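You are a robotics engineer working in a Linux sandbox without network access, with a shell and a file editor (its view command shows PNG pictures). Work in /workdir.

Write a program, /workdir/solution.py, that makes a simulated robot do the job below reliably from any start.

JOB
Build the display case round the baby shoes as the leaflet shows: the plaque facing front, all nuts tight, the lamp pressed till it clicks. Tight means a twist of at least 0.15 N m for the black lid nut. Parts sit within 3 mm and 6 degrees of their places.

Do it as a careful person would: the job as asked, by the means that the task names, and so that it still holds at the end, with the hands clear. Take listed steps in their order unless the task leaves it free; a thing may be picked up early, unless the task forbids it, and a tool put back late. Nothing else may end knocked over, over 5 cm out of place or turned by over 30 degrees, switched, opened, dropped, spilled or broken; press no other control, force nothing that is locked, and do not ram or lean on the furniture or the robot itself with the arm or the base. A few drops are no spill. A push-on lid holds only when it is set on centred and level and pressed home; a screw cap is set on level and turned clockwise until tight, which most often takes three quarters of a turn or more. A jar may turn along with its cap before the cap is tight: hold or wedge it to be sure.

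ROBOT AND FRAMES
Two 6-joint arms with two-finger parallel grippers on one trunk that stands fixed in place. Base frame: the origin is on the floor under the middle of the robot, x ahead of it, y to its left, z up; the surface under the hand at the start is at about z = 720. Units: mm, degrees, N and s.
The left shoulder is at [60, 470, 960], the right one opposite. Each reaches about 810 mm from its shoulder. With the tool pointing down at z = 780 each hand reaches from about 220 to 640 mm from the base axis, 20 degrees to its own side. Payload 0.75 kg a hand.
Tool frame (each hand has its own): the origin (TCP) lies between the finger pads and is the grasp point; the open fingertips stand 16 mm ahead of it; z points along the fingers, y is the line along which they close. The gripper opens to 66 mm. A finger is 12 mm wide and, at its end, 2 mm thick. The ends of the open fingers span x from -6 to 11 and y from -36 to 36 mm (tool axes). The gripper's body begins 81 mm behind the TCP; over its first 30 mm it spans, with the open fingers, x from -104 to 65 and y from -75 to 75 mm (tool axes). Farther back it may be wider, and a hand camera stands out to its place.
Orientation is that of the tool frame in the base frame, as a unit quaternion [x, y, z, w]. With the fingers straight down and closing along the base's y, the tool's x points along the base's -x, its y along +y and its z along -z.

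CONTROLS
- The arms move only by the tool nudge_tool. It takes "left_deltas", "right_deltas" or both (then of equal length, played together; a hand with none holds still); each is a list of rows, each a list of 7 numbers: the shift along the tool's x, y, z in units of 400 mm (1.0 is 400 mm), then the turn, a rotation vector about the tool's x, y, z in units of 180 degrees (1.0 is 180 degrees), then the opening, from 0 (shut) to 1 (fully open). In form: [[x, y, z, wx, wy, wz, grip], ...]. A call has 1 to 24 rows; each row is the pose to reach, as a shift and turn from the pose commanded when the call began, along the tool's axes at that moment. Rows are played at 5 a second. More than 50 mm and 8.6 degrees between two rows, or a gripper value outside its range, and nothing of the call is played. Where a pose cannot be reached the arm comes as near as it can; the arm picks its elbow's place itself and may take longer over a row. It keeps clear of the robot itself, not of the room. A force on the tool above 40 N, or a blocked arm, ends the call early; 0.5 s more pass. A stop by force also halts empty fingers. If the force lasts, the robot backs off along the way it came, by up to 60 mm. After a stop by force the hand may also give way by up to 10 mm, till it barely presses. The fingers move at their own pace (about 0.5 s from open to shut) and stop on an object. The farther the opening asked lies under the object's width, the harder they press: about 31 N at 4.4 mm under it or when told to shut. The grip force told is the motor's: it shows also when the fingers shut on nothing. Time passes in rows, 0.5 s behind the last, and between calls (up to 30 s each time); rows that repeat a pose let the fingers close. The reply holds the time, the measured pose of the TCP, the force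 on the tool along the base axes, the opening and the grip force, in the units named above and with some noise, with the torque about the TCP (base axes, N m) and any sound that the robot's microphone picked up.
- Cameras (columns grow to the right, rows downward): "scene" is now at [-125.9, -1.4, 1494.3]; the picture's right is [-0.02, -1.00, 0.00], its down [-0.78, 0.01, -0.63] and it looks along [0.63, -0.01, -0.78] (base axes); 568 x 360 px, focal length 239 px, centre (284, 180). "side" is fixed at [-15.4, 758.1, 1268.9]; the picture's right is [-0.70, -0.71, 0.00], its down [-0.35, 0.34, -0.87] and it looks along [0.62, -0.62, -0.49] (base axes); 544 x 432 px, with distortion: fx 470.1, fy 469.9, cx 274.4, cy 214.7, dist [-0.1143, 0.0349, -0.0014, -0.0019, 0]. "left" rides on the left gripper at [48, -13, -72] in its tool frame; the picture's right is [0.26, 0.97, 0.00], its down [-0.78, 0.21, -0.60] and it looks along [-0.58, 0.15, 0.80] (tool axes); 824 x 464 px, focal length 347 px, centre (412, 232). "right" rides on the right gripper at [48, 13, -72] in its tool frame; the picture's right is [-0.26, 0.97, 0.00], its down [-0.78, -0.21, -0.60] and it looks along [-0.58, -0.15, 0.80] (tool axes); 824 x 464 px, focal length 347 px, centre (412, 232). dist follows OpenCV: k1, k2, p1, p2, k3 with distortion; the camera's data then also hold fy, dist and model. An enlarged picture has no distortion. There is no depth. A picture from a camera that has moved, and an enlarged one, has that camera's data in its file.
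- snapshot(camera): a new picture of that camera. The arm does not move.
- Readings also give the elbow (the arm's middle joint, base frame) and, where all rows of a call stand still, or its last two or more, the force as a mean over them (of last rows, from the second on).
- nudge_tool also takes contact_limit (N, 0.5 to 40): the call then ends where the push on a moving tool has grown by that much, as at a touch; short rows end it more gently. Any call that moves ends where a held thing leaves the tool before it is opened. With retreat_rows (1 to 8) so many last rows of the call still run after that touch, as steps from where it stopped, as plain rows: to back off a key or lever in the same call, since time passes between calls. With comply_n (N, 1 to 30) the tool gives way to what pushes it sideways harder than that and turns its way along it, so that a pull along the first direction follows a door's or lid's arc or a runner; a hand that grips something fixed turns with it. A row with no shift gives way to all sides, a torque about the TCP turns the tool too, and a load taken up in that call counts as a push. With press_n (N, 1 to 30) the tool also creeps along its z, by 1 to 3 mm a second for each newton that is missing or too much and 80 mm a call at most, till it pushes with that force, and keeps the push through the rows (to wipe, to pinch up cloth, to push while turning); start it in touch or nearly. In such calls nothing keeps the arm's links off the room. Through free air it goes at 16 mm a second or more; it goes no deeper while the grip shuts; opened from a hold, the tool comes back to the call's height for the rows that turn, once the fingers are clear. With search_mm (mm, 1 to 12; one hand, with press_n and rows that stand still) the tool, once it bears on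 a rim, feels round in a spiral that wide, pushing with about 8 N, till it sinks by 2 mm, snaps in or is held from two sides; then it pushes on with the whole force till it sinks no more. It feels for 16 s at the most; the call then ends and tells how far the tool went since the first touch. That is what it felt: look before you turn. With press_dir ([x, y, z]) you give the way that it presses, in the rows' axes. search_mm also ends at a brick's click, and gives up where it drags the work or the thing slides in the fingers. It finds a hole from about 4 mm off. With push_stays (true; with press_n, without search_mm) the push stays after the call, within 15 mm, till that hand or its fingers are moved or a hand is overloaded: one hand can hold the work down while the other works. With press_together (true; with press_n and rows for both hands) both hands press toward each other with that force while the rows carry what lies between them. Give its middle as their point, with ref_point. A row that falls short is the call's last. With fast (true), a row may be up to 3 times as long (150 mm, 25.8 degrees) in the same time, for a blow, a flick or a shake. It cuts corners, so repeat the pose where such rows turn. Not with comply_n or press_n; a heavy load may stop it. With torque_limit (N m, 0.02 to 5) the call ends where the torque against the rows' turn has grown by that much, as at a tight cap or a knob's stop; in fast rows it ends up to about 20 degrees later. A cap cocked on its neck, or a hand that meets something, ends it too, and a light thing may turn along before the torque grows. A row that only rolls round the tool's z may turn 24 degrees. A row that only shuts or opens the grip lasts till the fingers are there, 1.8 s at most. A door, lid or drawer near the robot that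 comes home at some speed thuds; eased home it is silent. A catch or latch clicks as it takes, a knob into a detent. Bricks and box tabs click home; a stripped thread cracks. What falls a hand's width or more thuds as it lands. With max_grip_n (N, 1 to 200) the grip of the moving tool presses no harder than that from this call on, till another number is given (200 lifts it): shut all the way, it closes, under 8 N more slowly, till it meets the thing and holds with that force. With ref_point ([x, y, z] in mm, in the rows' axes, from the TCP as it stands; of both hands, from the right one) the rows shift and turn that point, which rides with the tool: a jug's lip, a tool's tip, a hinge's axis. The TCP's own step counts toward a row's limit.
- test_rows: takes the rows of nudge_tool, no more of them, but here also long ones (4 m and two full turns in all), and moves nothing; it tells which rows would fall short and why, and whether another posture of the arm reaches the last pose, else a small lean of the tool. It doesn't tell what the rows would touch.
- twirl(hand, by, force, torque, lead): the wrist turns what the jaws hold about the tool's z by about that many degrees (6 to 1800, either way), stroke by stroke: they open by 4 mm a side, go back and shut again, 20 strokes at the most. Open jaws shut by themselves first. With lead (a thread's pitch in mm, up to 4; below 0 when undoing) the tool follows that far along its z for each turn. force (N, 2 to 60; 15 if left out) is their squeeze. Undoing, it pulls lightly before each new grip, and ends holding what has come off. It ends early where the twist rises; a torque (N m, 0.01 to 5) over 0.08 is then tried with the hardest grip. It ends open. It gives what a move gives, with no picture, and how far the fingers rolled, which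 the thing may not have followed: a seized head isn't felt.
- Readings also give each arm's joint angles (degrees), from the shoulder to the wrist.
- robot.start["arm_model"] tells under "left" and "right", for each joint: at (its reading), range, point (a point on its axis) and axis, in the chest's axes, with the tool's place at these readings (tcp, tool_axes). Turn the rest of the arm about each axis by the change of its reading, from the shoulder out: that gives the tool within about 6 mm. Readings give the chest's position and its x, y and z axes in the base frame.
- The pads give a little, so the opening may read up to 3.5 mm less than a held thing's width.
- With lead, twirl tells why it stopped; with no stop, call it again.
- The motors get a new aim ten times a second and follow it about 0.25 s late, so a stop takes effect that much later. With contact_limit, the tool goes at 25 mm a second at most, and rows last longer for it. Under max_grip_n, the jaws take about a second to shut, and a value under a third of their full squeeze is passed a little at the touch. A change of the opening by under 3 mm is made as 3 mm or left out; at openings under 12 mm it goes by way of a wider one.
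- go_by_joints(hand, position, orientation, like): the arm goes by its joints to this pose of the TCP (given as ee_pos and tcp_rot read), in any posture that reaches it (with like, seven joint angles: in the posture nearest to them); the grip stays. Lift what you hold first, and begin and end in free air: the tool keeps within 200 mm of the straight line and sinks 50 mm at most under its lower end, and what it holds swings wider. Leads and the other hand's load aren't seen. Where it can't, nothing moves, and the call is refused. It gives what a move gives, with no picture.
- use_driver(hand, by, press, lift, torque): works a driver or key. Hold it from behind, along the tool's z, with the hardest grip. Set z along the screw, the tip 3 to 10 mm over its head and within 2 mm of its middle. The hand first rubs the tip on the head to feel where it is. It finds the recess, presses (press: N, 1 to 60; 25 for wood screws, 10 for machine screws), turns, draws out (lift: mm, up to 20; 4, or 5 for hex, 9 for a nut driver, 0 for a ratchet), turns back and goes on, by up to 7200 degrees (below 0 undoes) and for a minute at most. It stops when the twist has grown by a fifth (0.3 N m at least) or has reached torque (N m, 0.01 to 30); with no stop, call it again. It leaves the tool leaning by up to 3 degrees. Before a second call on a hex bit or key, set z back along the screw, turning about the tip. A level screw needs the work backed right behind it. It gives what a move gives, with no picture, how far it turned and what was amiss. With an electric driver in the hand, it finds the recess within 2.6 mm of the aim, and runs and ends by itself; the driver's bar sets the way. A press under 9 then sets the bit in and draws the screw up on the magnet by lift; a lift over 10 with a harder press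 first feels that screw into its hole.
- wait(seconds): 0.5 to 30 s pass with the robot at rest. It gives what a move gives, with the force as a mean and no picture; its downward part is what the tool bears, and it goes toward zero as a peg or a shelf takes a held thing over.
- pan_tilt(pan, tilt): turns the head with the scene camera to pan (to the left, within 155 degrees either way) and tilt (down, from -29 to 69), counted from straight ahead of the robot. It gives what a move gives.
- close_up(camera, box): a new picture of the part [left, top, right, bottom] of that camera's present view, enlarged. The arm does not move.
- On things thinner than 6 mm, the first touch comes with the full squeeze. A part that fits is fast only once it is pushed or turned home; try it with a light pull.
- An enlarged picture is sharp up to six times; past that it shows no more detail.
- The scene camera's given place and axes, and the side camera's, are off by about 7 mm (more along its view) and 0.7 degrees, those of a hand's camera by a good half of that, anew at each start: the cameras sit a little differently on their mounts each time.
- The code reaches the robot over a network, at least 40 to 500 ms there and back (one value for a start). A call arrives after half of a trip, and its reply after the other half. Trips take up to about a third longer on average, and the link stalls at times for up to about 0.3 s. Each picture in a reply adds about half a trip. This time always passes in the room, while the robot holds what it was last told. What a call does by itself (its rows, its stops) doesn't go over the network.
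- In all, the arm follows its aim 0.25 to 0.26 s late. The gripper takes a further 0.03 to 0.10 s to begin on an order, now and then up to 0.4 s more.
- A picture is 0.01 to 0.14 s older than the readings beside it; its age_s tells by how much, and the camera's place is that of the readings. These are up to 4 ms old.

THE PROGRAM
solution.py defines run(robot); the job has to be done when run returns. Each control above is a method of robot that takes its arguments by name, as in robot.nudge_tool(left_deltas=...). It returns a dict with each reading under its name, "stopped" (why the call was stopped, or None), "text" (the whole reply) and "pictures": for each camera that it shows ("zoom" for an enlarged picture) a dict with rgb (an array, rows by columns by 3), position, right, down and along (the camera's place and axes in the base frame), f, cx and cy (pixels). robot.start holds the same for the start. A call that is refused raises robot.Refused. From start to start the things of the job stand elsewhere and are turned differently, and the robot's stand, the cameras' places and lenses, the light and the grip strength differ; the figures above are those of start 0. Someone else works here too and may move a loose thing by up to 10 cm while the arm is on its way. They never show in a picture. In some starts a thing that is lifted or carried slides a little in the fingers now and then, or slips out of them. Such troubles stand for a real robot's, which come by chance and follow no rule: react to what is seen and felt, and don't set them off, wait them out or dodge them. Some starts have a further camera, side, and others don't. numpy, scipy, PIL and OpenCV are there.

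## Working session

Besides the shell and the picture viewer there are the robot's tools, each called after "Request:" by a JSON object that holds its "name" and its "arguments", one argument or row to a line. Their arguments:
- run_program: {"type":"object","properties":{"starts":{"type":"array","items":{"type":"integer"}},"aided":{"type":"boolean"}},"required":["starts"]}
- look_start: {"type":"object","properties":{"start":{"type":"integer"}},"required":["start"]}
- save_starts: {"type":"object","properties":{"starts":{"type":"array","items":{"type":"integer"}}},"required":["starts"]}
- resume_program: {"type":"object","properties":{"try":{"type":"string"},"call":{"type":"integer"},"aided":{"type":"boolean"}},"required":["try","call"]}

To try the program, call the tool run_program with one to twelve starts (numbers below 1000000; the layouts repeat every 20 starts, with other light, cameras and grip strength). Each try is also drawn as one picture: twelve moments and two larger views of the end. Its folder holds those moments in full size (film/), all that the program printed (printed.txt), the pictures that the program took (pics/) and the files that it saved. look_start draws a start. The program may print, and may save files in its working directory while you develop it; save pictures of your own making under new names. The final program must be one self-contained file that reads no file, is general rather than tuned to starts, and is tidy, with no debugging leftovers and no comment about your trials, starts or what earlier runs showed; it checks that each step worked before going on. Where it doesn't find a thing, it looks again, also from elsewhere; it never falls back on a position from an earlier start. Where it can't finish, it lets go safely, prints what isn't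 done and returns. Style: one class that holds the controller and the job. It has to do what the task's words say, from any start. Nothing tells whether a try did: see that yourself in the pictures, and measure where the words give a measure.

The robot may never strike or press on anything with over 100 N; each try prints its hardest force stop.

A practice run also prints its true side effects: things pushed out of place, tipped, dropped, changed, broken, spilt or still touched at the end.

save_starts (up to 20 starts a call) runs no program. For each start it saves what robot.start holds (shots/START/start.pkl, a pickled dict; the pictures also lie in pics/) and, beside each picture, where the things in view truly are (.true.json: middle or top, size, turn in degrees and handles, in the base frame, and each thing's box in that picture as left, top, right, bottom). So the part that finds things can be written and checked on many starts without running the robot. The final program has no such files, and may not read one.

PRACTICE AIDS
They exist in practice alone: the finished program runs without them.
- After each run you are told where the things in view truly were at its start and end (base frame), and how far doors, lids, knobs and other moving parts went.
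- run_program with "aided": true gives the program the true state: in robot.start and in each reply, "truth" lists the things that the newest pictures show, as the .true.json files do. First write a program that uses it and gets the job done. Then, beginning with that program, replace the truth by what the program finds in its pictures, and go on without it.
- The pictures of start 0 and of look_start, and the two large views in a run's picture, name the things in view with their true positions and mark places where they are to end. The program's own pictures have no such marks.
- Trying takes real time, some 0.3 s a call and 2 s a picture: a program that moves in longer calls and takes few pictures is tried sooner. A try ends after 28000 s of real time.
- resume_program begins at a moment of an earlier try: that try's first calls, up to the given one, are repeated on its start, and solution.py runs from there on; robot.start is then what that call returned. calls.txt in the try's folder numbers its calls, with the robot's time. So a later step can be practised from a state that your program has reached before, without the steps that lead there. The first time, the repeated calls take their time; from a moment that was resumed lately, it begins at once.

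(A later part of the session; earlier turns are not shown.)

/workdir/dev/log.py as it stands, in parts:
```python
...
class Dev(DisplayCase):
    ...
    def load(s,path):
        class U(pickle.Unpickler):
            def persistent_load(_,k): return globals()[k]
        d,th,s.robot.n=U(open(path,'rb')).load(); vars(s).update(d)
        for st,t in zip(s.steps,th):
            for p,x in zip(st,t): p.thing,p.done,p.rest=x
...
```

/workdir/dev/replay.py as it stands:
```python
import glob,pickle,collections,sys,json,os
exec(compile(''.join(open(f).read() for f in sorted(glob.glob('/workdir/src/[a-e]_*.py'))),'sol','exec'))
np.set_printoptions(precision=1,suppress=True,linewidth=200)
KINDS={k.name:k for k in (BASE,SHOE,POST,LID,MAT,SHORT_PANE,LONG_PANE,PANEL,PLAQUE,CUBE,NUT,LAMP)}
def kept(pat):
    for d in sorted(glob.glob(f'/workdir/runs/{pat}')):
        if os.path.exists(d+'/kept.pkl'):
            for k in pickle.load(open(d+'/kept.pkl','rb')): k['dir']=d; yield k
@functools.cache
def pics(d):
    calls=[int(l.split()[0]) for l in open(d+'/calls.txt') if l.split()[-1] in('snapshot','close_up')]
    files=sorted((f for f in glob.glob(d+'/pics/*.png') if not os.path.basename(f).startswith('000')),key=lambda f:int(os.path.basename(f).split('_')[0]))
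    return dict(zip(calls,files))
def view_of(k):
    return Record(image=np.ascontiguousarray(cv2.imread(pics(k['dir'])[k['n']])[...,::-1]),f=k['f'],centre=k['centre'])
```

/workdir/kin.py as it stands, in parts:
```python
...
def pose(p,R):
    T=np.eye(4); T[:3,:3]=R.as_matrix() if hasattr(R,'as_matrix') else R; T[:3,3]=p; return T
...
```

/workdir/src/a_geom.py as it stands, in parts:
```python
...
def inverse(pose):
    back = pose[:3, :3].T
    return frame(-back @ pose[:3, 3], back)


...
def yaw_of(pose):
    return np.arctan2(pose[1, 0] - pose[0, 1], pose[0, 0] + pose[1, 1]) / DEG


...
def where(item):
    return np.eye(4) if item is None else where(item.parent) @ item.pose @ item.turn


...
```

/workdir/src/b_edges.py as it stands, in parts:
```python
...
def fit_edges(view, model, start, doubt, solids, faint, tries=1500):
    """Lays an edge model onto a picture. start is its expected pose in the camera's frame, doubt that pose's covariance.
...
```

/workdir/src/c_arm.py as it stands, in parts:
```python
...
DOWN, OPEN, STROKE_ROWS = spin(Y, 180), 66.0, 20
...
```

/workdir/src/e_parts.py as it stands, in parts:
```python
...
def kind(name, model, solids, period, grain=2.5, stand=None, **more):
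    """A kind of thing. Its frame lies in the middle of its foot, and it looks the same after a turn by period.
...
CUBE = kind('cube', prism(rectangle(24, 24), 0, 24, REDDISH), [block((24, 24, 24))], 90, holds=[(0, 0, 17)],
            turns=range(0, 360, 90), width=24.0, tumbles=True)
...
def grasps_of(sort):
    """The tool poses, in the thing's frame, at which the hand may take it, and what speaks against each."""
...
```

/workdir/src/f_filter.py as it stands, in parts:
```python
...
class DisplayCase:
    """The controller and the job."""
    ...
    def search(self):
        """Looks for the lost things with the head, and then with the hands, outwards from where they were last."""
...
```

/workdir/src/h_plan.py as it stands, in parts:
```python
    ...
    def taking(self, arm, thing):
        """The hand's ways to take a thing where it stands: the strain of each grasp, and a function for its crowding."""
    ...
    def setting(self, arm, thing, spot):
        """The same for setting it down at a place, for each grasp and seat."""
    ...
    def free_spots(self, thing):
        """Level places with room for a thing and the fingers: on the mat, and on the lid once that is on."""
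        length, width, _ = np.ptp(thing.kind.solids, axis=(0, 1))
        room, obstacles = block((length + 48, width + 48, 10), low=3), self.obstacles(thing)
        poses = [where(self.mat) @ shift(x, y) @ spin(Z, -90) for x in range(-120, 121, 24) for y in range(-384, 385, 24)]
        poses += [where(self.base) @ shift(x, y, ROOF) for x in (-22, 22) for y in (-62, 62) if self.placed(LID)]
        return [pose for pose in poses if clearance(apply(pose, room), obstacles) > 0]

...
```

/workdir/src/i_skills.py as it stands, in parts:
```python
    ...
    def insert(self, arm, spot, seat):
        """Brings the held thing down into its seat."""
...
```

```bash
cd /workdir && cat > /tmp/h.py <<'E'
import glob,re,collections,numpy as np
R=collections.defaultdict(list); S=collections.defaultdict(list); Q=collections.defaultdict(list)
for d in sorted(glob.glob('runs/017_start*')):
    k=None;m=0
    for l in open(d+'/log.txt'):
        if 'PLAN' in l: k=l.split()[3]; m=0
        if ' hop ' in l:
            v=np.array(re.search(r'landed \[([^\]]*)\]',l).group(1).split(),float).reshape(-1,3)
            if d[-3:]!='218': R[k].append(round(v[:,2].mean(),1))
        if '] seated' in l and d[-3:]!='218': S[k].append(np.array(re.search(r'seated \[([^\]]*)\]',l).group(1).split(),float))
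        if '] released' in l and d[-3:]!='218': Q[k].append(np.array(re.search(r'released \[([^\]]*)\]',l).group(1).split(),float))
np.set_printoptions(precision=1,suppress=True,linewidth=200)
for k in R: print(k,np.sort(R[k]),'\n   seated',np.median(S[k],0),'released',np.median(Q[k],0), np.std(Q[k],0))
E
python3 /tmp/h.py
```

```text
shoe [0.5 1.5 1.6 1.6 1.7 1.8 2.  2.  2.  2.  2.2 2.2 2.2 2.3 2.6 2.8 2.9 3.  3.  3.  3.1 3.4 3.4 3.4 3.4 3.4 3.4 3.6 3.6 3.7 3.8 3.9 4.2 4.2] 
   seated [ 0.2  0.   1.3 -0.1 -0.1  0. ] released [ 0.5 -0.1  1.  -0.4 -0.3 -0.1] [0.9 0.8 0.4 0.9 0.5 0.4]
plaque [-1.1 -0.7 -0.2  0.1  0.9  2.   2.2  3.5  3.9] 
   seated [-0.2  0.2 -0.2  0.   0.   0. ] released [ 0.3 -0.1 -0.1 -0.1 -0.1 -0.2] [1.  0.4 0.4 0.4 1.  0.2]
cube [0.5 1.1 1.3 1.4 1.5 1.8 2.9 3.1] 
   seated [ 0.3 -0.3 -0.6 -0.1  0.   0. ] released [ 0.2  0.  -1.2 -0.1 -0.2 -0.2] [0.4 0.3 1.  0.4 0.6 0.3]
post [-2.  -1.5 -1.3 -1.  -0.8 -0.8 -0.8 -0.7 -0.7 -0.6 -0.5 -0.4 -0.4 -0.3 -0.3 -0.3 -0.2 -0.2 -0.2 -0.1  0.   0.   0.   0.1  0.2  0.3  0.3  0.5  0.5  0.5  0.6  0.6  0.7  0.7  0.7  0.7  0.8  1.   1.1
  1.2  1.2  1.2  1.2  1.3  1.3  1.4  1.4  1.5  1.6  1.7  1.8  1.8  1.8  1.8  1.8  1.9  1.9  2.   2.   2. ] 
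   seated [ 0.3  0.  -1.1  0.   0.   0. ] released [ 0.2  0.  -1.4  0.   0.2  0. ] [0.3 0.5 0.7 0.3 0.4 0.3]
green [-9.5 -8.5 -1.7 -1.5 -0.7 -0.4 -0.3 -0.1  0.7  0.8  0.8  1.1  1.2  1.3  2.   2.3  2.3  2.3] 
   seated [ 0.1  0.7  0.3  0.2 -0.1  0.1] released [ 0.2  0.8  0.1  0.1 -0.2  0. ] [1.3 3.4 3.  5.2 1.3 0.3]
short [-6.4 -6.3 -2.1 -1.9 -1.8 -1.7 -1.7 -1.6 -1.3 -1.  -0.7 -0.7 -0.6 -0.5 -0.4 -0.4 -0.2 -0.2 -0.2 -0.1  0.2  0.2  0.2  0.3  0.4  0.6  0.7  0.9  1.   1.   1.3  1.5  1.8  2.4  3.1  3.3  3.4  3.4  4.
  4.   4.4  6.1  6.2  6.4  7.5  7.9 28. ] 
   seated [-0.2  0.1 -0.2  0.   0.   0. ] released [-0.4  0.  -0.2  0.   0.   0. ] [1.3 0.8 0.8 0.8 0.7 0.4]
long [-2.3 -2.1 -1.5 -1.4 -1.  -0.8 -0.4 -0.2  0.1  0.7  1.   1.   1.3  1.5  1.5  1.6] 
   seated [0.1 0.4 0.3 0.1 0.1 0.1] released [-0.2  0.3  0.   0.  -0.1 -0.1] [0.4 2.  1.4 2.8 0.3 0.2]
lid [-3.2 -3.  -1.  -0.7 -0.1  0.7  1.7  2.7  3.   3.2  3.5  3.6  3.7  4.1] 
   seated [ 0.3 -0.5  0.1 -0.1 -0.2  0. ] released [ 0.4 -0.1  0.   0.   0.3  0. ] [0.4 0.5 0.3 0.1 0.1 0.2]
nut [-2.1 -1.4 -1.3 -1.  -1.  -0.9 -0.9 -0.9 -0.7 -0.7 -0.6 -0.6 -0.5 -0.4 -0.3 -0.3 -0.2  0.2  0.4  0.4  0.5  0.8  1.1  1.2  1.3  2.1  2.3  2.8  3.4  3.6  3.6  4.1  4.2  4.2  4.5  5.   5.5  5.5  5.6
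  5.6  5.8  5.8  5.8  5.9  5.9  6.   6.5] 
   seated [-0.1  0.1  4.8  0.1  0.   0. ] released [-0.2  0.2  4.4  0.   0.   0.2] [0.5 0.3 0.9 0.3 0.3 2.2]
lamp [-2.3 -0.3  0.   0.3  0.6  1.3  2.3  4.6  4.9] 
   seated [ 0.   0.   2.9  0.  -0.1  0. ] released [ 0.2  0.3  3.9 -0.1 -0.5  0.1] [0.6 0.5 0.8 1.2 0.8 0.3]
```

```bash
cd /workdir && cat dev/mv.py; cat > /tmp/s1.py <<'E'
import glob,pickle,numpy as np
np.set_printoptions(precision=1,suppress=True,linewidth=200)
rows=[];first=[]
for d in sorted(glob.glob('runs/017_start*')):
    if d[-3:] in('218','201'): continue
    M=pickle.load(open(d+'/moves.pkl','rb'))
    for a,b in zip(M,M[1:]):
        if b['k']==1 and b['held'] is None and a['arm']==b['arm'] and b['learn']:
            rows.append(np.r_[np.linalg.norm(a['miss']),np.linalg.norm(b['miss']),a['k'],a['miss'],b['miss'],b['got'][2]])
    for m in M:
        if m['held'] is None and m['learn'] and m['k'] in(2,3): first.append(np.r_[m['miss'],m['got'][2]])
r=np.array(rows); print(len(r))
for lo,hi in((0,1.2),(1.2,1.6),(1.6,2),(2,2.5),(2.5,3.5),(3.5,20)):
    for name,sel in (('first',r[:,2]>1),('again',r[:,2]==1)):
        q=r[sel&(r[:,0]>=lo)&(r[:,0]<hi)]
        if len(q): print(lo,hi,name,len(q),'after',np.percentile(q[:,1],[25,50,75,95]),'rms xyz before',np.sqrt((q[:,3:6]**2).mean(0)),'after',np.sqrt((q[:,6:9]**2).mean(0)))
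f=np.array(first); print(len(f),np.percentile(np.linalg.norm(f[:,:3],axis=1),[25,50,75,95,99]),np.sqrt((f[:,:3]**2).mean(0)))
E
python3 /tmp/s1.py
```

```text
import pickle,sys,numpy as np
src=open('/workdir/solution.py').read().split('import pickle,time')[0]; exec(src)
np.set_printoptions(precision=2,suppress=True,linewidth=240,floatmode='fixed')
m=pickle.load(open(f'/workdir/runs/{sys.argv[1]}/moves.pkl','rb')); a,b=int(sys.argv[2]),int(sys.argv[3])
f=lambda v,p=2:'['+' '.join(f'{x:{p+3}.{p}f}' for x in v)+']'
for x in m:
    if a<=x['n']<=b:
        print(x['n'],x['arm'][0],'L' if x['learn'] else '-','S' if x['step'] else '-','k%2d'%x['k'],'miss',f(x['miss'],1),'F',f(x['F'],1),'q',f(x['got'][[1,2,4]],0),'last',f((x['want']-x['prev'])[:3]),'err',f((x['got']-x['want'])[:5]),'lag',f((x['got']-x['aim']-sag(x['got']))[:3]),'tr',f(x['trim'][:,1]),f(x['trim'][:,2]))
232
0 1.2 first 35 after [0.7 1.  1.6 3.1] rms xyz before [0.6 0.6 0.5] after [0.9 0.7 1.3]
1.2 1.6 first 57 after [0.8 1.2 1.7 3.5] rms xyz before [0.7 0.8 0.9] after [0.7 0.6 1.6]
1.6 2 first 27 after [0.9 1.4 2.  3.6] rms xyz before [0.9 1.  1.2] after [0.6 0.8 1.7]
2 2.5 first 22 after [1.  1.2 1.9 2.8] rms xyz before [1.3 0.8 1.7] after [0.9 0.8 1.4]
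2.5 3.5 first 20 after [1.2 1.7 2.2 3.4] rms xyz before [1.2 0.9 2.5] after [0.8 0.7 1.7]
2.5 3.5 again 18 after [1.4 1.9 2.3 4.3] rms xyz before [1.1 0.9 2.5] after [0.8 0.8 2.1]
3.5 20 first 19 after [2.7 5.  5.5 5.8] rms xyz before [1.  1.8 4.6] after [1.  1.7 4.1]
3.5 20 again 34 after [2.2 3.1 4.6 5.3] rms xyz before [1.2 1.8 4.3] after [1.  1.6 3.1]
427 [0.8 1.2 1.8 3.2 4.6] [0.8 0.7 1.3]
```

```bash
cd /workdir && for d in runs/017_start*; do echo "$d calls $(wc -l < $d/calls.txt) pics $(ls $d/pics | grep -c png) first $(stat -c %y $d/ck30.pkl 2>/dev/null| cut -c12-19) last $(stat -c %y $d/log.txt | cut -c12-19) $(tail -1 $d/log.txt)"; done; ls -la --time-style=full-iso runs/017_start212 | head -40; grep -vE "     see|hop|lower|stroke|  seen|closed off|torque grew" runs/017_start220/log.txt | cut -c1-190 | sed -n 1,50p
```

```text
runs/017_start201 calls 1034 pics 379 first 04:56:28 last 05:29:04 [1034 t1334] END cpu 65.31
runs/017_start203 calls 1337 pics 493 first 04:56:31 last 05:42:49 [1337 t1972] END cpu 80.75
runs/017_start205 calls 1265 pics 480 first 04:56:27 last 05:35:07 [1265 t1538] END cpu 53.38
runs/017_start207 calls 1387 pics 488 first 04:57:01 last 05:40:16 [1387 t1758] END cpu 55.37
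runs/017_start212 calls 1099 pics 380 first 04:57:04 last 05:34:39 [1099 t1525] END cpu 44.78
runs/017_start213 calls 1097 pics 380 first 04:56:54 last 05:33:48 [1097 t1470] END cpu 48.59
runs/017_start218 calls 2033 pics 789 first 04:56:30 last 05:59:41 [2033 t2254] END cpu 79.13
runs/017_start220 calls 1259 pics 463 first 04:57:02 last 05:38:48 [1259 t1670] END cpu 58.29
total 66676
drwxr-xr-x  5 agent agent    4096 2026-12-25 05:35:22.576154479 +0000 .
drwxr-xr-x 51 agent agent    4096 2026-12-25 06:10:03.304230528 +0000 ..
-rw-r--r--  1 agent agent   24750 1970-01-01 00:00:00.000000000 +0000 calls.txt
-rw-r--r--  1 agent agent 3420947 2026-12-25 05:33:49.949006859 +0000 ck1063.pkl
-rw-r--r--  1 agent agent 3418527 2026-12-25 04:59:03.558282068 +0000 ck114.pkl
-rw-r--r--  1 agent agent 3418698 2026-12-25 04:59:41.445087000 +0000 ck143.pkl
-rw-r--r--  1 agent agent 3418875 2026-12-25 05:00:27.146439776 +0000 ck173.pkl
-rw-r--r--  1 agent agent 3419048 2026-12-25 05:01:33.958698413 +0000 ck212.pkl
-rw-r--r--  1 agent agent 3419219 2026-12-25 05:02:47.231170936 +0000 ck252.pkl
-rw-r--r--  1 agent agent 3419390 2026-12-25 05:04:01.291683172 +0000 ck291.pkl
-rw-r--r--  1 agent agent 3418006 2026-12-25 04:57:04.034534582 +0000 ck30.pkl
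-rw-r--r--  1 agent agent 3419567 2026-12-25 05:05:00.294483615 +0000 ck329.pkl
-rw-r--r--  1 agent agent 3419749 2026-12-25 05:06:58.062841965 +0000 ck408.pkl
-rw-r--r--  1 agent agent 3419921 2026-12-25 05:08:58.789861209 +0000 ck486.pkl
-rw-r--r--  1 agent agent 3420096 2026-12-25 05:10:42.180773037 +0000 ck553.pkl
-rw-r--r--  1 agent agent 3420265 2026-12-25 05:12:23.742904853 +0000 ck619.pkl
-rw-r--r--  1 agent agent 3420423 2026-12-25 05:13:03.331256823 +0000 ck645.pkl
-rw-r--r--  1 agent agent 3420428 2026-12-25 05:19:10.309050240 +0000 ck760.pkl
-rw-r--r--  1 agent agent 3420604 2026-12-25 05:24:18.385441767 +0000 ck863.pkl
-rw-r--r--  1 agent agent 3418349 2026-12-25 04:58:31.785914562 +0000 ck88.pkl
-rw-r--r--  1 agent agent 3420777 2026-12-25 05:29:16.937697092 +0000 ck969.pkl
drwxr-xr-x  2 agent agent    4096 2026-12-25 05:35:22.340154471 +0000 film
-rw-r--r--  1 agent agent 1405048 1970-01-01 00:00:00.000000000 +0000 film.png
-rw-r--r--  1 agent agent 4586196 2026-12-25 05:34:39.016152887 +0000 kept.pkl
-rw-r--r--  1 agent agent  139347 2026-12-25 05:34:39.020152887 +0000 log.txt
-rw-r--r--  1 agent agent  346890 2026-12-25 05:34:38.996152887 +0000 moves.pkl
drwxr-xr-x  2 agent agent   12288 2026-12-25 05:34:26.764152439 +0000 ov
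drwxr-xr-x  2 agent agent   32768 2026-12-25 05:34:26.736729796 +0000 pics
-rw-r--r--  1 agent agent      27 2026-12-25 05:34:38.988152886 +0000 printed.txt
-rw-r--r--  1 agent agent  101036 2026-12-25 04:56:12.245974619 +0000 solution.py
[11 t5] found shoe [ -71.9 -235.6  -22.1] scene 0.84 47.31
[11 t5] found shoe [   6.1 -235.6  -22.1] scene 0.82 46.26
[11 t5] found green panel [ 170.2 -269.7  -22.1] scene 0.84 49.69
[11 t5] found lid [ 78.8 280.2 -10. ] scene 0.71 109.86
[11 t5] found post [146.4 -89.8 -21.9] scene 0.82 104.18
[11 t5] found post [146.6  90.  -22.1] scene 0.83 109.33
[11 t5] found post [146.4  29.8 -22. ] scene 0.81 105.69
[11 t5] found post [146.4 -30.  -22. ] scene 0.75 95.22
[11 t5] found long pane [ 135.3 -270.2  -22. ] scene 0.77 69.07
[11 t5] found short pane [  65.7 -270.2  -22. ] scene 0.74 71.16
[11 t5] found short pane [ 100.5 -270.3  -22. ] scene 0.74 71.51
[11 t5] found plaque [   0.3 -365.   -22.2] scene 0.71 72.33
[11 t5] found lamp [-68.4 172.5 -22. ] scene 0.9 54.52
[11 t5] found nut [-70.  338.3 -22. ] scene 0.94 31.04
[11 t5] found nut [-86.9 236.7 -22. ] scene 0.93 31.41
[11 t5] found nut [-70.  285.5 -22. ] scene 0.93 31.11
[11 t5] found nut [-70.  391.1 -21.9] scene 0.93 31.33
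[11 t5] found cube [  50.8 -389.   -22.1] scene 0.89 37.12
[30 t52] PLAN shoe [32. 26. -4.] right tilt -45.0 hold [42.  0. 17.] cost 5.75 pass 
[64 t100] seated [ 0.2 -0.7  0.7 -0.2 -0.   0.1]
[70 t105] released [ 0.4 -0.8  0.9 -0.8 -0.4  0. ]
[70 t105] PLAN shoe [-32.  26.  -4.] right tilt -50.0 hold [42.   0.  17.1] cost 7.47 pass 
[104 t154] seated [ 1.3 -0.9  1.4 -0.2 -0.3  0. ]
[110 t159] released [ 1.4 -0.4  1.1 -0.6  0.8  0.4]
[110 t159] PLAN plaque [-36. -71.  -8.] right tilt -25.0 hold [10.   0.  23.3] cost 3.0  
[130 t185] seated [-0.2  0.2  0.2  0.1 -0.1  0.2]
[136 t190] released [-2.2  0.5  0.2  0.6 -2.8 -0.2]
[136 t190] SETBACK no cube is found within reach
[145 t196] found cube [  61.8 -386.2  -21.9] scene 0.9 37.56
[145 t196] SETBACK no cube is found within reach
[152 t196] found cube [  62.  -386.1  -21.9] scene 0.9 37.77
[152 t196] SETBACK no cube is found within reach
[159 t196] found cube [  62.  -386.1  -22. ] scene 0.9 37.8
[159 t196] SETBACK no cube is found within reach
[166 t196] found cube [  61.9 -386.2  -22. ] scene 0.9 37.55
[166 t196] SETBACK no cube is found within reach
[173 t196] found cube [  62.  -386.2  -22. ] scene 0.9 37.48
[173 t196] SETBACK no cube is found within reach
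[173 t196] FAIL no cube is found within reach
[180 t196] found cube [  62.1 -386.2  -22. ] scene 0.91 37.92
[180 t196] PLAN post [  70.  -105.    -4.5] left tilt 40.0 hold [ 0.   0.  72.9] cost 7.12  
[212 t252] seated [ 0.7  0.2 -0.7  0.1 -0.2  0.2]
[218 t257] released [ 0.3  0.1 -0.6 -0.3 -0.4 -0.4]
[218 t257] PLAN post [ 70.  105.   -4.5] left tilt -25.0 hold [ 0.   0.  72.3] cost 1.68  
[252 t302] seated [ 0.4  0.7 -1.4  0.1  0.1  0. ]
[258 t307] released [ 0.6  0.4 -0.9 -0.1  0.2  0.1]
[258 t307] PLAN post [ -70.  -105.    -4.5] left tilt -35.0 hold [ 0.   0.  72.8] cost 2.89  
[292 t353] seated [-0.2 -0.7 -1.9 -0.  -0.   0.3]
[298 t358] released [ 0.6 -0.  -1.6  0.1  0.8  0.4]
[298 t358] PLAN post [-70.  105.   -4.5] left tilt 55.0 hold [ 0.   0.  73.1] cost 8.77  
```

```bash
cd /workdir && cat dev/fake.py; cat dev/test_plan.py; ls runs/017_start220/ck*
```

```text
"""Smoke test without the simulator: ideal arm, no pictures."""
import sys,pickle,os
os.makedirs('/tmp/fake',exist_ok=True); os.chdir('/tmp/fake')
exec(compile(open('/workdir/solution.py').read(),'/workdir/solution.py','exec'))
W=open('/workdir/dev/test_plan.py').read(); start=pickle.load(open('/workdir/shots/0/start.pkl','rb'))
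class Fake:
    Refused=ValueError
    def __init__(s):
        s.start=start; s.cmd={h:frame(start[h+'_ee_pos'],Rotation.from_quat(start[h+'_tcp_rot']).as_matrix()) for h in('left','right')}; s.gap=dict(left=66,right=66); s.t=0; s.prev={}
    def rep(s):
        r=dict(time_s=s.t,stopped=None,text='')
        for h,T in s.cmd.items():
            sh=np.array([60,470 if h=='left' else -470,960.]); q=backward(sh,T); T=forward(sh,q+sag(q))
            r.update({h+'_ee_pos':T[:3,3],h+'_tcp_rot':Rotation.from_matrix(T[:3,:3]).as_quat(),h+'_finger_gap':s.gap[h],h+'_grip_force':0,h+'_force':[0,0,0],h+'_torque':[0,0,0]})
        return r
    def nudge_tool(s,**k):
        old=dict(s.cmd)
        for h in s.cmd:
            rows=k.get(h+'_deltas')
            if rows:
                assert len(rows)<=24; last=s.cmd[h]
                for r in rows:
                    T=nudged(s.cmd[h],np.array(r[:6])*[400,400,400,180,180,180]); d=step_between(last,T); last=T
                    assert np.linalg.norm(d[:3])<=50 and np.linalg.norm(d[3:])<=8.6 and 0<=r[6]<=1,d
                s.cmd[h]=last; s.gap[h]=r[6]*66 or s.job.want; s.t+=.2*len(rows)+.8
        r=s.rep()
        if 'torque_limit' in k:
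            s.n=getattr(s,'n',0)+1
            if s.n%4 in(3,0):
                r['stopped']='the torque grew'
                if s.n%4==0: s.cmd=old; r=dict(s.rep(),stopped='the torque grew')
        if min(s.gap.values())==0 or len(k.get('left_deltas',k.get('right_deltas')))==3: r['text']='heard: snap'
        return r
    def go_by_joints(s,hand,position,orientation): s.cmd[hand]=frame(position,Rotation.from_quat(orientation).as_matrix()); s.t+=2; return s.rep()
    def twirl(s,**k): return s.rep()
    def wait(s,**k): return s.rep()
    def snapshot(s,camera): return dict(stopped=None,text='',pictures={camera:start['pictures'][camera]})
    def close_up(s,camera,box): return dict(stopped=None,text='',pictures={'zoom':start['pictures'][camera]})
dx,dy=map(int,sys.argv[1:3])
def survey(j):
    for a in j.arms: j.park(a)
    DC=DisplayCase; g=dict(globals(),DisplayCase=lambda r:j); exec(W[W.index('def world'):W.index('if __name__')],g); g['world'](dx,dy); j.lost=[]; j.area=np.array([[200,-500],[700,600.]])
    j.head=j.admit(node(None,as_view(start['pictures']['scene']).pose,name='scene',lens=as_view(start['pictures']['scene'])),np.ones(6))
    for t in j.things: j.admit(t,np.ones(6))
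Dev.survey=survey
_f=fit_edges
def fit_edges(view,model,start,doubt,solids,faint,tries=0):
    return Record(step=np.zeros(6),doubt=doubt*.5,pose=start,match=.9,support=50,shown=50,surprise=0)
_c=Dev.squeeze
def co(s,arm,sort): s.want=sort.width; fake.job=s; return _c(s,arm,sort)
Dev.squeeze=co
fake=Fake(); run(fake); os.system('grep -v " see " log.txt | cut -c1-200 | tail -%s'%(sys.argv[3] if len(sys.argv)>3 else 30))
import sys,time,glob,pickle
src=''.join(open(f).read() for f in sorted(glob.glob('/workdir/src/[a-h]_*.py'))); exec(compile(src,'sol','exec'))
np.set_printoptions(precision=1,suppress=True,linewidth=200)
start=pickle.load(open('/workdir/shots/0/start.pkl','rb'))
def world(dx,dy):
    j=DisplayCase(Record(start=start)); o=shift(dx,dy)
    def add(k,x,y,z,yaw=-90): t=node(None,o@shift(x,y,z)@spin(Z,yaw),kind=k); j.things.append(t); return t
    j.base=add(BASE,500,100,750,0); j.mat=add(MAT,533.5,100,730,0)
    for x in(425,503): add(SHOE,x,-135,730)
    add(PLAQUE,498,-265,730); add(CUBE,548,-289,730,20)
    for y in(10,70,130,190): add(POST,645,y,730)
    for k,x in((SHORT_PANE,563),(SHORT_PANE,598),(LONG_PANE,633),(PANEL,668)): add(k,x,-170,730)
    add(LID,578,380,742,0)
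    for y in(333,386,439,492): add(NUT,428,y,730)
    add(LAMP,420,270,730)
    j.lost=[]; j.stands=[apply(where(t),t.kind.stand_solids) for t in j.things]
    return j
if __name__=='__main__':
  for dx,dy in eval(sys.argv[1]) if sys.argv[1:] else [(0,0),(-50,0),(-50,-50),(-50,-100),(-50,-150),(-100,0),(-100,-50),(-100,-100),(-100,-150),(-100,-200),(-150,-50),(-150,-100),(-150,-200)]:
    j=world(dx,dy); t0=time.time(); out=[]
    def nm(arm,g,k): return f"{arm.name[0]}{np.degrees(np.arcsin(g[2,0]))*-1:+.0f}{'d' if k is POST and abs(g[0,1]*g[1,1])>.3 else ''}"+(f"@{apply(g,PAD)[0]:.0f}" if abs(apply(g,PAD)[0])>1 else '')
    for step in j.steps:
        for spot in step:
          while True:
            ts=[t for t in j.things if t.kind is spot.kind and t.parent is None]; p=j.plan(ts,spot)
            if not p: out.append(spot.kind.name+':XXXX'); ts[0].parent,ts[0].pose=j.base,spot.seats[0]; spot.thing=ts[0]; break
            out.append(f"{spot.kind.name[:4]}:{nm(p.arm,p.grasp,spot.kind)}{'>'+nm(p.passing.arm,p.passing.grasp,spot.kind) if p.passing else ''}/{p.cost:.0f}")
            if p.spot is spot:
                p.thing.parent,p.thing.pose=j.base,p.seat; spot.thing=p.thing
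                if spot.kind is NUT: q=j.turning_plan(spot); out.append('T:XXXX' if q is None else f"T{q.arm.name[0]}{np.degrees(np.arccos(-q.grasps[0][2,2])):.0f}x{len(q.grasps)-1}")
                break
            p.thing.pose=where(j.base)@p.seat; out.append('RELAY')
    print((dx,dy),round(time.time()-t0,1),' '.join(out))
runs/017_start220/ck1017.pkl
runs/017_start220/ck110.pkl
runs/017_start220/ck1120.pkl
runs/017_start220/ck1220.pkl
runs/017_start220/ck136.pkl
runs/017_start220/ck173.pkl
runs/017_start220/ck218.pkl
runs/017_start220/ck258.pkl
runs/017_start220/ck298.pkl
runs/017_start220/ck30.pkl
runs/017_start220/ck337.pkl
runs/017_start220/ck415.pkl
runs/017_start220/ck494.pkl
runs/017_start220/ck562.pkl
runs/017_start220/ck692.pkl
runs/017_start220/ck70.pkl
runs/017_start220/ck719.pkl
runs/017_start220/ck900.pkl
```

```bash
cd /workdir && cat > dev/ck.py <<'E'
"""load a checkpoint offline: from ck import *; j=load('017_start220',136)"""
import glob,pickle,sys,os
exec(compile(''.join(open(f).read() for f in sorted(glob.glob('/workdir/src/[a-z]_*.py')) if not f.endswith('z_run.py')),'sol','exec'))
np.set_printoptions(precision=1,suppress=True,linewidth=200)
def load(run,n):
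    j=DisplayCase(Record(start=pickle.load(open('/workdir/shots/0/start.pkl','rb')))); j.note=lambda *a:None
    class U(pickle.Unpickler):
        def persistent_load(_,k): return globals()[k]
    d,th,_=U(open(f'/workdir/runs/{run}/ck{n}.pkl','rb')).load(); vars(j).update(d)
    for st,t in zip(j.steps,th):
        for p,x in zip(st,t): p.thing,p.done,p.rest=x
    return j
E
cat > /tmp/c1.py <<'E'
import sys; sys.path.insert(0,'/workdir/dev')
from ck import *
j=load('017_start220',173); c=[t for t in j.things+j.lost if t.kind is CUBE][0]; print(where(c), yaw_of(where(c)))
if not any(t is c for t in j.things): j.things.append(c)
spot=j.steps[1][1]
for arm in j.arms:
    take,at=j.taking(arm,c); put,ap=j.setting(arm,c,spot)
    print(arm.name,'take',np.isfinite(take).sum(),sum(np.isfinite(at(i)[0]) for i in np.flatnonzero(np.isfinite(take))),'put',np.isfinite(put).sum(),sum(np.isfinite(ap(*i)) for i in np.argwhere(np.isfinite(put))))
    g=grasps_of(CUBE)[0]
    print([(int(np.degrees(np.arcsin(-g[i][2,0]))),int(yaw_of(g[i]@inverse(DOWN))),round(take[i]+at(i)[0],1)) for i in np.flatnonzero(np.isfinite(take)) if np.isfinite(at(i)[0])])
    print([(int(np.degrees(np.arcsin(-g[i][2,0]))),int(yaw_of(g[i]@inverse(DOWN))),s,round(put[i,s]+ap(i,s),1)) for i,s in np.argwhere(np.isfinite(put)) if np.isfinite(ap(i,s)) and s==0])
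P=j.free_spots(c); print(len(P)); 
P=sorted(P, key=lambda pose: max(np.linalg.norm(pose[:3, 3] - arm.shoulder) for arm in j.arms)); print([p[:2,3] for p in P[:20]])
for t in j.things: print(t.kind.name,where(t)[:3,3])
E
python3 /tmp/c1.py; python3 dev/sheet.py /tmp/a.jpg runs/017_start220 112 114 120 145 -c 2 -s 1
```

```text
[[   0.5   -0.9   -0.   551.3]
 [   0.9    0.5    0.  -282.9]
 [  -0.    -0.     1.   729.9]
 [   0.     0.     0.     1. ]] 60.12593218750723
left take 0 0 put 116 36
[]
[(25, 0, np.int64(0), np.float64(3.1)), (30, 0, np.int64(0), np.float64(2.9)), (-29, 90, np.int64(0), np.float64(2.3)), (-24, 90, np.int64(0), np.float64(2.4)), (-29, 180, np.int64(0), np.float64(2.5)), (-24, 180, np.int64(0), np.float64(2.6)), (-19, 180, np.int64(0), np.float64(3.1)), (25, -90, np.int64(0), np.float64(2.8)), (30, -90, np.int64(0), np.float64(3.2))]
right take 66 63 put 24 0
[(-19, 0, np.float64(2.0)), (-14, 0, np.float64(0.6)), (-9, 0, np.float64(0.1)), (-4, 0, np.float64(0.1)), (0, 0, np.float64(0.1)), (5, 0, np.float64(0.1)), (10, 0, np.float64(0.3)), (15, 0, np.float64(0.4)), (20, 0, np.float64(0.8)), (25, 0, np.float64(1.1)), (30, 0, np.float64(1.6)), (35, 0, np.float64(2.0)), (40, 0, np.float64(2.4)), (45, 0, np.float64(2.8)), (50, 0, np.float64(3.2)), (55, 0, np.float64(3.6)), (-49, 90, np.float64(2.3)), (-44, 90, np.float64(1.6)), (-39, 90, np.float64(1.3)), (-34, 90, np.float64(1.1)), (-29, 90, np.float64(0.9)), (-24, 90, np.float64(0.8)), (-19, 90, np.float64(0.6)), (-14, 90, np.float64(0.5)), (-9, 90, np.float64(0.5)), (-4, 90, np.float64(0.4)), (0, 90, np.float64(0.4)), (5, 90, np.float64(0.5)), (10, 90, np.float64(0.6)), (15, 90, np.float64(0.8)), (20, 90, np.float64(1.1)), (25, 90, np.float64(1.9)), (-54, 180, np.float64(3.3)), (-49, 180, np.float64(2.3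)), (-44, 180, np.float64(2.0)), (-39, 180, np.float64(1.8)), (-34, 180, np.float64(1.5)), (-29, 180, np.float64(1.2)), (-24, 180, np.float64(0.9)), (-19, 180, np.float64(0.6)), (-14, 180, np.float64(0.4)), (-9, 180, np.float64(0.3)), (-4, 180, np.float64(0.2)), (0, 180, np.float64(0.2)), (5, 180, np.float64(0.4)), (10, 180, np.float64(0.9)), (-24, -90, np.float64(1.7)), (-19, -90, np.float64(0.9)), (-14, -90, np.float64(0.4)), (-9, -90, np.float64(0.3)), (-4, -90, np.float64(0.3)), (0, -90, np.float64(0.3)), (5, -90, np.float64(0.4)), (10, -90, np.float64(0.5)), (15, -90, np.float64(0.6)), (20, -90, np.float64(0.8)), (25, -90, np.float64(1.0)), (30, -90, np.float64(1.3)), (35, -90, np.float64(1.6)), (40, -90, np.float64(1.9)), (45, -90, np.float64(2.3)), (50, -90, np.float64(2.6)), (55, -90, np.float64(3.1))]
[]
43
[array([411.6, -63.8]), array([435.6, -63.5]), array([412. , -87.8]), array([459.6, -63.2]), array([436. , -87.5]), array([ 412.3, -111.8]), array([483.6, -62.8]), array([460. , -87.2]), array([ 436.3, -111.5]), array([507.6, -62.5]), array([484. , -86.8]), array([ 412.6, -135.8]), array([ 460.3, -111.2]), array([531.6, -62.2]), array([ 436.6, -135.5]), array([507.9, -86.5]), array([ 484.3, -110.8]), array([ 413. , -159.8]), array([ 460.6, -135.1]), array([555.6, -61.8])]
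base [492.9 103.8 751.9]
mat [529.3 105.8 730.1]
shoe [525.7 128.4 748.8]
shoe [462.2 129.4 749. ]
green panel [ 669.6 -161.9  729.9]
lid [570.3 387.8 742.1]
post [643.2  18.  730.1]
post [641.  198.2 729.9]
post [641.6 137.8 730. ]
post [642.4  77.8 730. ]
long pane [ 634.5 -162.9  730.1]
short pane [ 564.6 -163.8  730. ]
short pane [ 599.6 -163.5  730. ]
plaque [454.9  33.9 744.1]
lamp [424.2 277.7 730. ]
nut [420.4 443.7 730. ]
nut [404.9 341.7 730. ]
nut [421.1 390.9 730. ]
nut [419.6 496.6 730. ]
cube [ 551.3 -282.9  729.9]Traceback (most recent call last):
  File "/workdir/dev/sheet.py", line 12, in <module>
    if raw or not os.path.exists(f): f=sorted(glob.glob(f'{d}/pics/{int(t):03d}_*.png')+glob.glob(f'{d}/pics/{int(t):04d}_*.png'))[0]
                                       ~~~~~~~~~~~~~~~~~~~~~~~~~~~~~~~~~~~~~~~~~~~~~~~~~~~~~~~~~~~~~~~~~~~~~~~~~~~~~~~~~~~~~~~~~~~^^^
IndexError: list index out of range
```

```bash
cd /workdir && grep -h "fingers ok\|fingers NO" runs/017_*/log.txt | awk '{printf "%s ", $7} NR%4==0{printf "| "} NR%8==0{print ""}'; python3 - <<'E'
import json,glob
t=json.load(open(sorted(glob.glob('/workdir/shots/0/pics/*scene*.true.json')+glob.glob('/workdir/shots/0/*scene*.true.json'))[0]))
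for x in (t if isinstance(t,list) else t.get('things',t)): print({k:v for k,v in x.items() if k!='box'} if isinstance(x,dict) else x)
E
cat > /tmp/z1.py <<'E'
import sys; sys.path.insert(0,'/workdir/dev')
from replay import *
R=collections.defaultdict(list); last={}
for k in kept('017_start2*'):
    if k['name'] not in('nut','lamp','cube','post','plaque','shoe','lid') or k['cam']=='scene' or not k['ok'] or k['dir'][-3:] in('207',): continue
    v=view_of(k); sort=KINDS[k['name']]
    if len(R[k['name'],k['held']])>60: continue
    ray=inverse(k['start'])[:3,3]; P=k['prior'].copy(); P[:3,:3]+=np.outer(ray,ray)*.05**2
    f=fit_edges(v,sort.model,k['start'],P,k['solids'].astype(float),sort.faint)
    R[k['name'],k['held']].append([np.linalg.norm(f.pose[:3,3])/np.linalg.norm(k['start'][:3,3])-1,np.linalg.norm(ray),f.match])
for key,r in sorted(R.items()): r=np.array(r); print(key,len(r),'range %',np.percentile(r[:,0]*100,[25,50,75]),'dist',np.median(r[:,1]).round(),'match',np.median(r[:,2]).round(2))
E
python3 /tmp/z1.py
```

```text
m0.98 m0.96 m0.85 m0.75 | m0.98 m0.95 m0.98 m0.74 | 
m0.99 m0.99 m0.91 m0.94 | m0.98 m0.97 m0.92 m0.91 | 
m0.96 m0.97 m0.88 m0.86 | m0.99 m0.94 m0.94 m0.83 | 
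m0.93 m0.98 m0.97 m0.71 | m0.85 m0.63 m0.58 m0.50 | 
m0.95 m0.99 m0.88 m0.97 | m0.98 m0.97 m0.88 m0.93 | 
m0.99 m0.97 m0.92 m0.84 | m0.99 m0.93 m0.96 m0.76 | 
m0.98 m0.99 m0.85 m0.91 | m0.99 m0.94 m0.92 m0.93 | 
m0.98 m0.99 m0.92 m0.98 | m0.99 m0.95 m0.86 m0.96 | 
{'name': 'baby shoe', 'centre': [503.0, -135.0, 754.0], 'size': [131.0, 47.0, 47.0], 'yaw': -90.0, 'tilt': 0, 'foot_top_z': [730.0, 778.0]}
{'name': 'baby shoe', 'centre': [425.0, -135.0, 754.0], 'size': [131.0, 47.0, 47.0], 'yaw': -90.0, 'tilt': 0, 'foot_top_z': [730.0, 778.0]}
{'name': 'cedar cube', 'centre': [548.0, -289.0, 742.0], 'size': [24.0, 24.0, 24.0], 'yaw': 58.0, 'tilt': 0, 'foot_top_z': [730.0, 754.0]}
{'name': 'brass plaque', 'centre': [498.0, -265.0, 746.0], 'size': [40.0, 4.0, 32.0], 'yaw': -90.0, 'tilt': 0, 'foot_top_z': [730.0, 762.0]}
{'name': 'grooved corner post', 'centre': [645.0, 190.0, 771.0], 'size': [20.0, 20.0, 81.0], 'yaw': -90.0, 'tilt': 0, 'foot_top_z': [730.0, 811.0]}
{'name': 'grooved corner post', 'centre': [645.0, 130.0, 771.0], 'size': [20.0, 20.0, 81.0], 'yaw': -90.0, 'tilt': 0, 'foot_top_z': [730.0, 811.0]}
{'name': 'grooved corner post', 'centre': [645.0, 70.0, 771.0], 'size': [20.0, 20.0, 81.0], 'yaw': -90.0, 'tilt': 0, 'foot_top_z': [730.0, 811.0]}
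{'name': 'grooved corner post', 'centre': [645.0, 10.0, 771.0], 'size': [20.0, 20.0, 81.0], 'yaw': -90.0, 'tilt': 0, 'foot_top_z': [730.0, 811.0]}
{'name': 'green back panel', 'centre': [668.0, -170.0, 768.0], 'size': [197.0, 4.0, 75.0], 'yaw': -90.0, 'tilt': 0, 'foot_top_z': [730.0, 805.0]}
{'name': 'long clear pane', 'centre': [633.0, -170.0, 768.0], 'size': [197.0, 4.0, 75.0], 'yaw': -90.0, 'tilt': 0, 'foot_top_z': [730.0, 805.0]}
{'name': 'short clear pane', 'centre': [598.0, -170.0, 768.0], 'size': [127.0, 4.0, 75.0], 'yaw': -90.0, 'tilt': 0, 'foot_top_z': [730.0, 805.0]}
{'name': 'short clear pane', 'centre': [563.0, -170.0, 768.0], 'size': [127.0, 4.0, 75.0], 'yaw': -90.0, 'tilt': 0, 'foot_top_z': [730.0, 805.0]}
{'name': 'clear case lid', 'centre': [578.0, 380.0, 751.0], 'size': [240.0, 170.0, 17.0], 'yaw': -90.0, 'tilt': 0, 'foot_top_z': [742.0, 759.0]}
{'name': 'black lid nut', 'centre': [428.0, 492.0, 736.0], 'size': [22.0, 21.0, 11.0], 'yaw': -90.0, 'tilt': 0, 'foot_top_z': [730.0, 741.0]}
{'name': 'black lid nut', 'centre': [428.0, 439.0, 736.0], 'size': [22.0, 21.0, 11.0], 'yaw': -90.0, 'tilt': 0, 'foot_top_z': [730.0, 741.0]}
{'name': 'black lid nut', 'centre': [428.0, 386.0, 736.0], 'size': [22.0, 21.0, 11.0], 'yaw': -90.0, 'tilt': 0, 'foot_top_z': [730.0, 741.0]}
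('cube', False) 18 range % [1.  1.2 1.7] dist 139.0 match 0.79
('cube', True) 13 range % [0.1 0.6 1.1] dist 113.0 match 0.59
('lamp', False) 27 range % [-2.1 -0.7  0. ] dist 146.0 match 0.74
('lamp', True) 21 range % [-1.5 -0.9 -0.7] dist 112.0 match 0.64
('lid', False) 37 range % [-0.8 -0.3 -0. ] dist 138.0 match 0.71
('lid', True) 23 range % [-0.3  0.1  0.4] dist 108.0 match 0.67
('nut', False) 61 range % [-2.3 -2.  -1.6] dist 116.0 match 0.69
('nut', True) 61 range % [-1.8 -1.5 -1.1] dist 103.0 match 0.53
('plaque', False) 20 range % [-0.1  0.2  1.1] dist 150.0 match 0.82
('plaque', True) 21 range % [2.  2.9 4.8] dist 116.0 match 0.86
('post', False) 61 range % [0.4 0.9 1.3] dist 297.0 match 0.9
('post', True) 61 range % [-0.   0.2  0.5] dist 163.0 match 0.84
('shoe', False) 42 range % [-0.5 -0.2 -0. ] dist 163.0 match 0.73
('shoe', True) 55 range % [-0.2 -0.   0.4] dist 110.0 match 0.54
```

```bash
cd /workdir && grep -B4 "seen False" runs/017_*/log.txt | cut -c1-170 | head -40; for s in 207 220; do grep -B22 "does not sit" runs/017_start$s/log.txt | grep -vE "see (scene|left|right) (base|post)" | cut -c1-170; echo; done
```

```text
[628 t639]      see left short pane ok m0.73 n146 [-0.2 -0.   0.2 -0.  -0.   0.1] sd [0.1 0.3 0.3 0.2 0.1 0.1]
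[629 t639]      see scene short pane NO m0.77 n5 [-0.3 -0.2  0.6 -0.1  0.4  0.1] sd [6.8 0.4 4.  0.5 6.  0.6]
[630 t639]      see right short pane ok m0.83 n37 [-0.  -0.1 -1.8  0.1  1.  -0. ] sd [2.1 0.2 0.7 0.1 1.4 0.1]
[630 t639]   lower -2.5 [-5.6  0.7 -0.2 -0.4  0.4 -0.1] F [-6.9, -4.5, 7.0]
[630 t639] seated [-5.6  0.7 -0.2 -0.4  0.4 -0.1]
[635 t645]      see left short pane ok m0.73 n175 [ 2.1  2.2  1.6 -0.8 -0.6  0.4] sd [0.1 0.3 0.2 0.1 0.1 0.1]
[636 t645]      see scene short pane NO m0.33 n14 [ 0.2  0.3 -0.1 -0.2  0.1 -0.1] sd [2.2 0.3 2.9 0.2 1.1 0.2]
[637 t645]      see right short pane ok m0.69 n101 [-2.  -2.  -2.6  0.4 -2.4 -0.2] sd [1.1 0.1 1.  0.1 1.1 0.1]
[637 t645]   seen True
[637 t645] released [-4.   0.4 -0.5 -0.9 -0.1  0.2]
[637 t645] SETBACK the short pane does not sit in its place

[619 t685]      see left long pane ok m0.82 n161 [ 0.   0.3  0.2  0.   0.  -0. ] sd [0.4 0.2 0.2 0.1 0.1 0.1]
[620 t685]      see scene long pane ok m0.67 n41 [ 0.  -0.  -0.2 -0.  -0.  -0. ] sd [0.4 1.  1.3 0.1 0.2 0.1]
[621 t685]      see right long pane ok m0.77 n39 [-13.1  -0.3 -10.2  -1.   10.2   1.7] sd [3.3 0.8 1.5 0.7 1.7 0.3]
[621 t685]   lower -2.5 [ -0.1  -4.8  -6.8 -10.1  -1.1   1.6] F [0.7, 1.7, 5.2]
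[621 t685] seated [ -0.1  -4.8  -6.8 -10.1  -1.1   1.6]
[626 t691]      see left long pane NO m0.27 n132 [ 1.8  0.9  2.   2.  -1.   1.3] sd [0.2 0.2 0.1 0.2 0.2 0.5]
[627 t691]      see scene long pane ok m0.50 n37 [-0.1 -1.1  1.   1.  -0.6 -1.7] sd [1.1 1.2 1.5 0.3 0.9 0.8]
[628 t691]      see right long pane ok m0.85 n72 [-0.6  2.3 -1.2  0.2 -2.5  0.9] sd [0.9 0.2 1.4 0.1 1.  0.1]
[628 t691]   seen True
[628 t691] released [ 0.4 -5.  -3.8 -8.5  0.   0.6]
[628 t691] SETBACK the long pane does not sit in its place
```

```bash
cd /workdir && awk -F'[][ ]' '$2>=983 && $2<=1030' runs/017_start203/log.txt | grep -vE "see (scene|left|right) (base|post)" | cut -c1-200; awk -F'[][ ]' '$2>=1143 && $2<=1212' runs/017_start203/log.txt | grep -vE "see (scene|left|right) (base|post)" | cut -c1-200;  python3 dev/sheet.py /tmp/a.jpg runs/017_start203 988 1001 1012 1016 1027 1031 -c 2 -s 1
```

```text
[983 t1352] PLAN nut [ -70.  -105.    81.5] left tilt -25.0 hold [0.  0.  9.8] cost 3.34  
[986 t1357]      see left nut ok m0.76 n70 [ 1.2  0.   4.9 -0.3 -1.   3.1] sd [0.1 0.1 0.6 0.6 0.6 2.7]
[988 t1359]      see left nut NO m0.51 n84 [  0.5  -2.6   6.3 -11.4  -1.3  -9.3] sd [0.1 0.1 0.4 0.5 0.6 2.7]
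[988 t1359] SETBACK the nut is not where it was
[997 t1364] found nut [ 176.1 -229.3  -24.4] scene 0.65 13.77
[997 t1364] PLAN nut [ -70.  -105.    81.5] left tilt -25.0 hold [0.  0.  9.8] cost 3.39  
[999 t1371]      see left nut ok m0.68 n69 [ 0.8 -0.7  3.7 -1.2 -0.1 -4.3] sd [0.1 0.1 0.8 0.6 0.7 2.9]
[1001 t1373]      see left nut NO m0.41 n78 [ -0.   -1.    4.4  -3.4   0.9 -14.6] sd [0.2 0.1 0.5 0.6 0.9 3. ]
[1001 t1373] SETBACK the nut is not where it was
[1012 t1384] found nut [-73.6 394.3 -21.9] left 0.93 43.3
[1012 t1384] PLAN nut [ -70.  -105.    81.5] left tilt -25.0 hold [0.  0.  9.8] cost 3.4  
[1014 t1388]      see left nut ok m0.78 n67 [ 1.1 -0.9  4.2  0.1 -1.4  1.9] sd [0.1 0.1 0.6 0.7 0.6 2.7]
[1016 t1390]      see left nut NO m0.43 n76 [  0.   -0.7   2.7  -2.7  -2.1 -34.6] sd [0.2 0.1 0.5 0.9 0.8 2.9]
[1016 t1390] SETBACK the nut is not where it was
[1027 t1400] found nut [-73.4 394.  -21.8] left 0.85 37.04
[1027 t1400] PLAN nut [ -70.  -105.    81.5] left tilt -30.0 hold [ 0.  0. 10.] cost 3.41  
[1029 t1404]      see left nut ok m0.74 n70 [ 0.4 -1.5  4.1  0.  -0.  -2.9] sd [0.1 0.2 0.7 0.6 0.7 2.8]
[1143 t1624] SETBACK no nut is found within reach
[1153 t1631] found nut [ 177.6 -318.2  -24.2] scene 0.59 12.87
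[1153 t1631] PLAN nut [-70.  105.   81.5] right tilt -50.0 hold [ 0.   0.  10.6] cost 6.96  
[1156 t1642]      see right nut NO m0.37 n60 [-6.1  4.   0.5  1.4  1.1  4.1] sd [0.6 0.2 0.9 1.2 0.9 5.8]
[1156 t1642] SETBACK the nut is not where it was
[1208 t1746] found nut [-74.4 340.7 -21.8] left 0.91 41.05
[1208 t1746] PLAN nut [-70.  105.   81.5] left tilt 0.0 hold [0.  0.  7.5] cost 2.09  
[1210 t1749]      see left nut ok m0.77 n73 [-0.9 -0.6  4.1 -0.2 -0.3 -5.3] sd [0.2 0.1 0.7 0.6 0.5 2.7]
[1212 t1751]      see left nut ok m0.77 n84 [ -0.8  -0.4   3.    0.3  -0.4 -11.3] sd [0.1 0.1 0.3 0.5 0.4 1.9]Traceback (most recent call last):
  File "/workdir/dev/sheet.py", line 12, in <module>
    if raw or not os.path.exists(f): f=sorted(glob.glob(f'{d}/pics/{int(t):03d}_*.png')+glob.glob(f'{d}/pics/{int(t):04d}_*.png'))[0]
                                       ~~~~~~~~~~~~~~~~~~~~~~~~~~~~~~~~~~~~~~~~~~~~~~~~~~~~~~~~~~~~~~~~~~~~~~~~~~~~~~~~~~~~~~~~~~~^^^
IndexError: list index out of range
```

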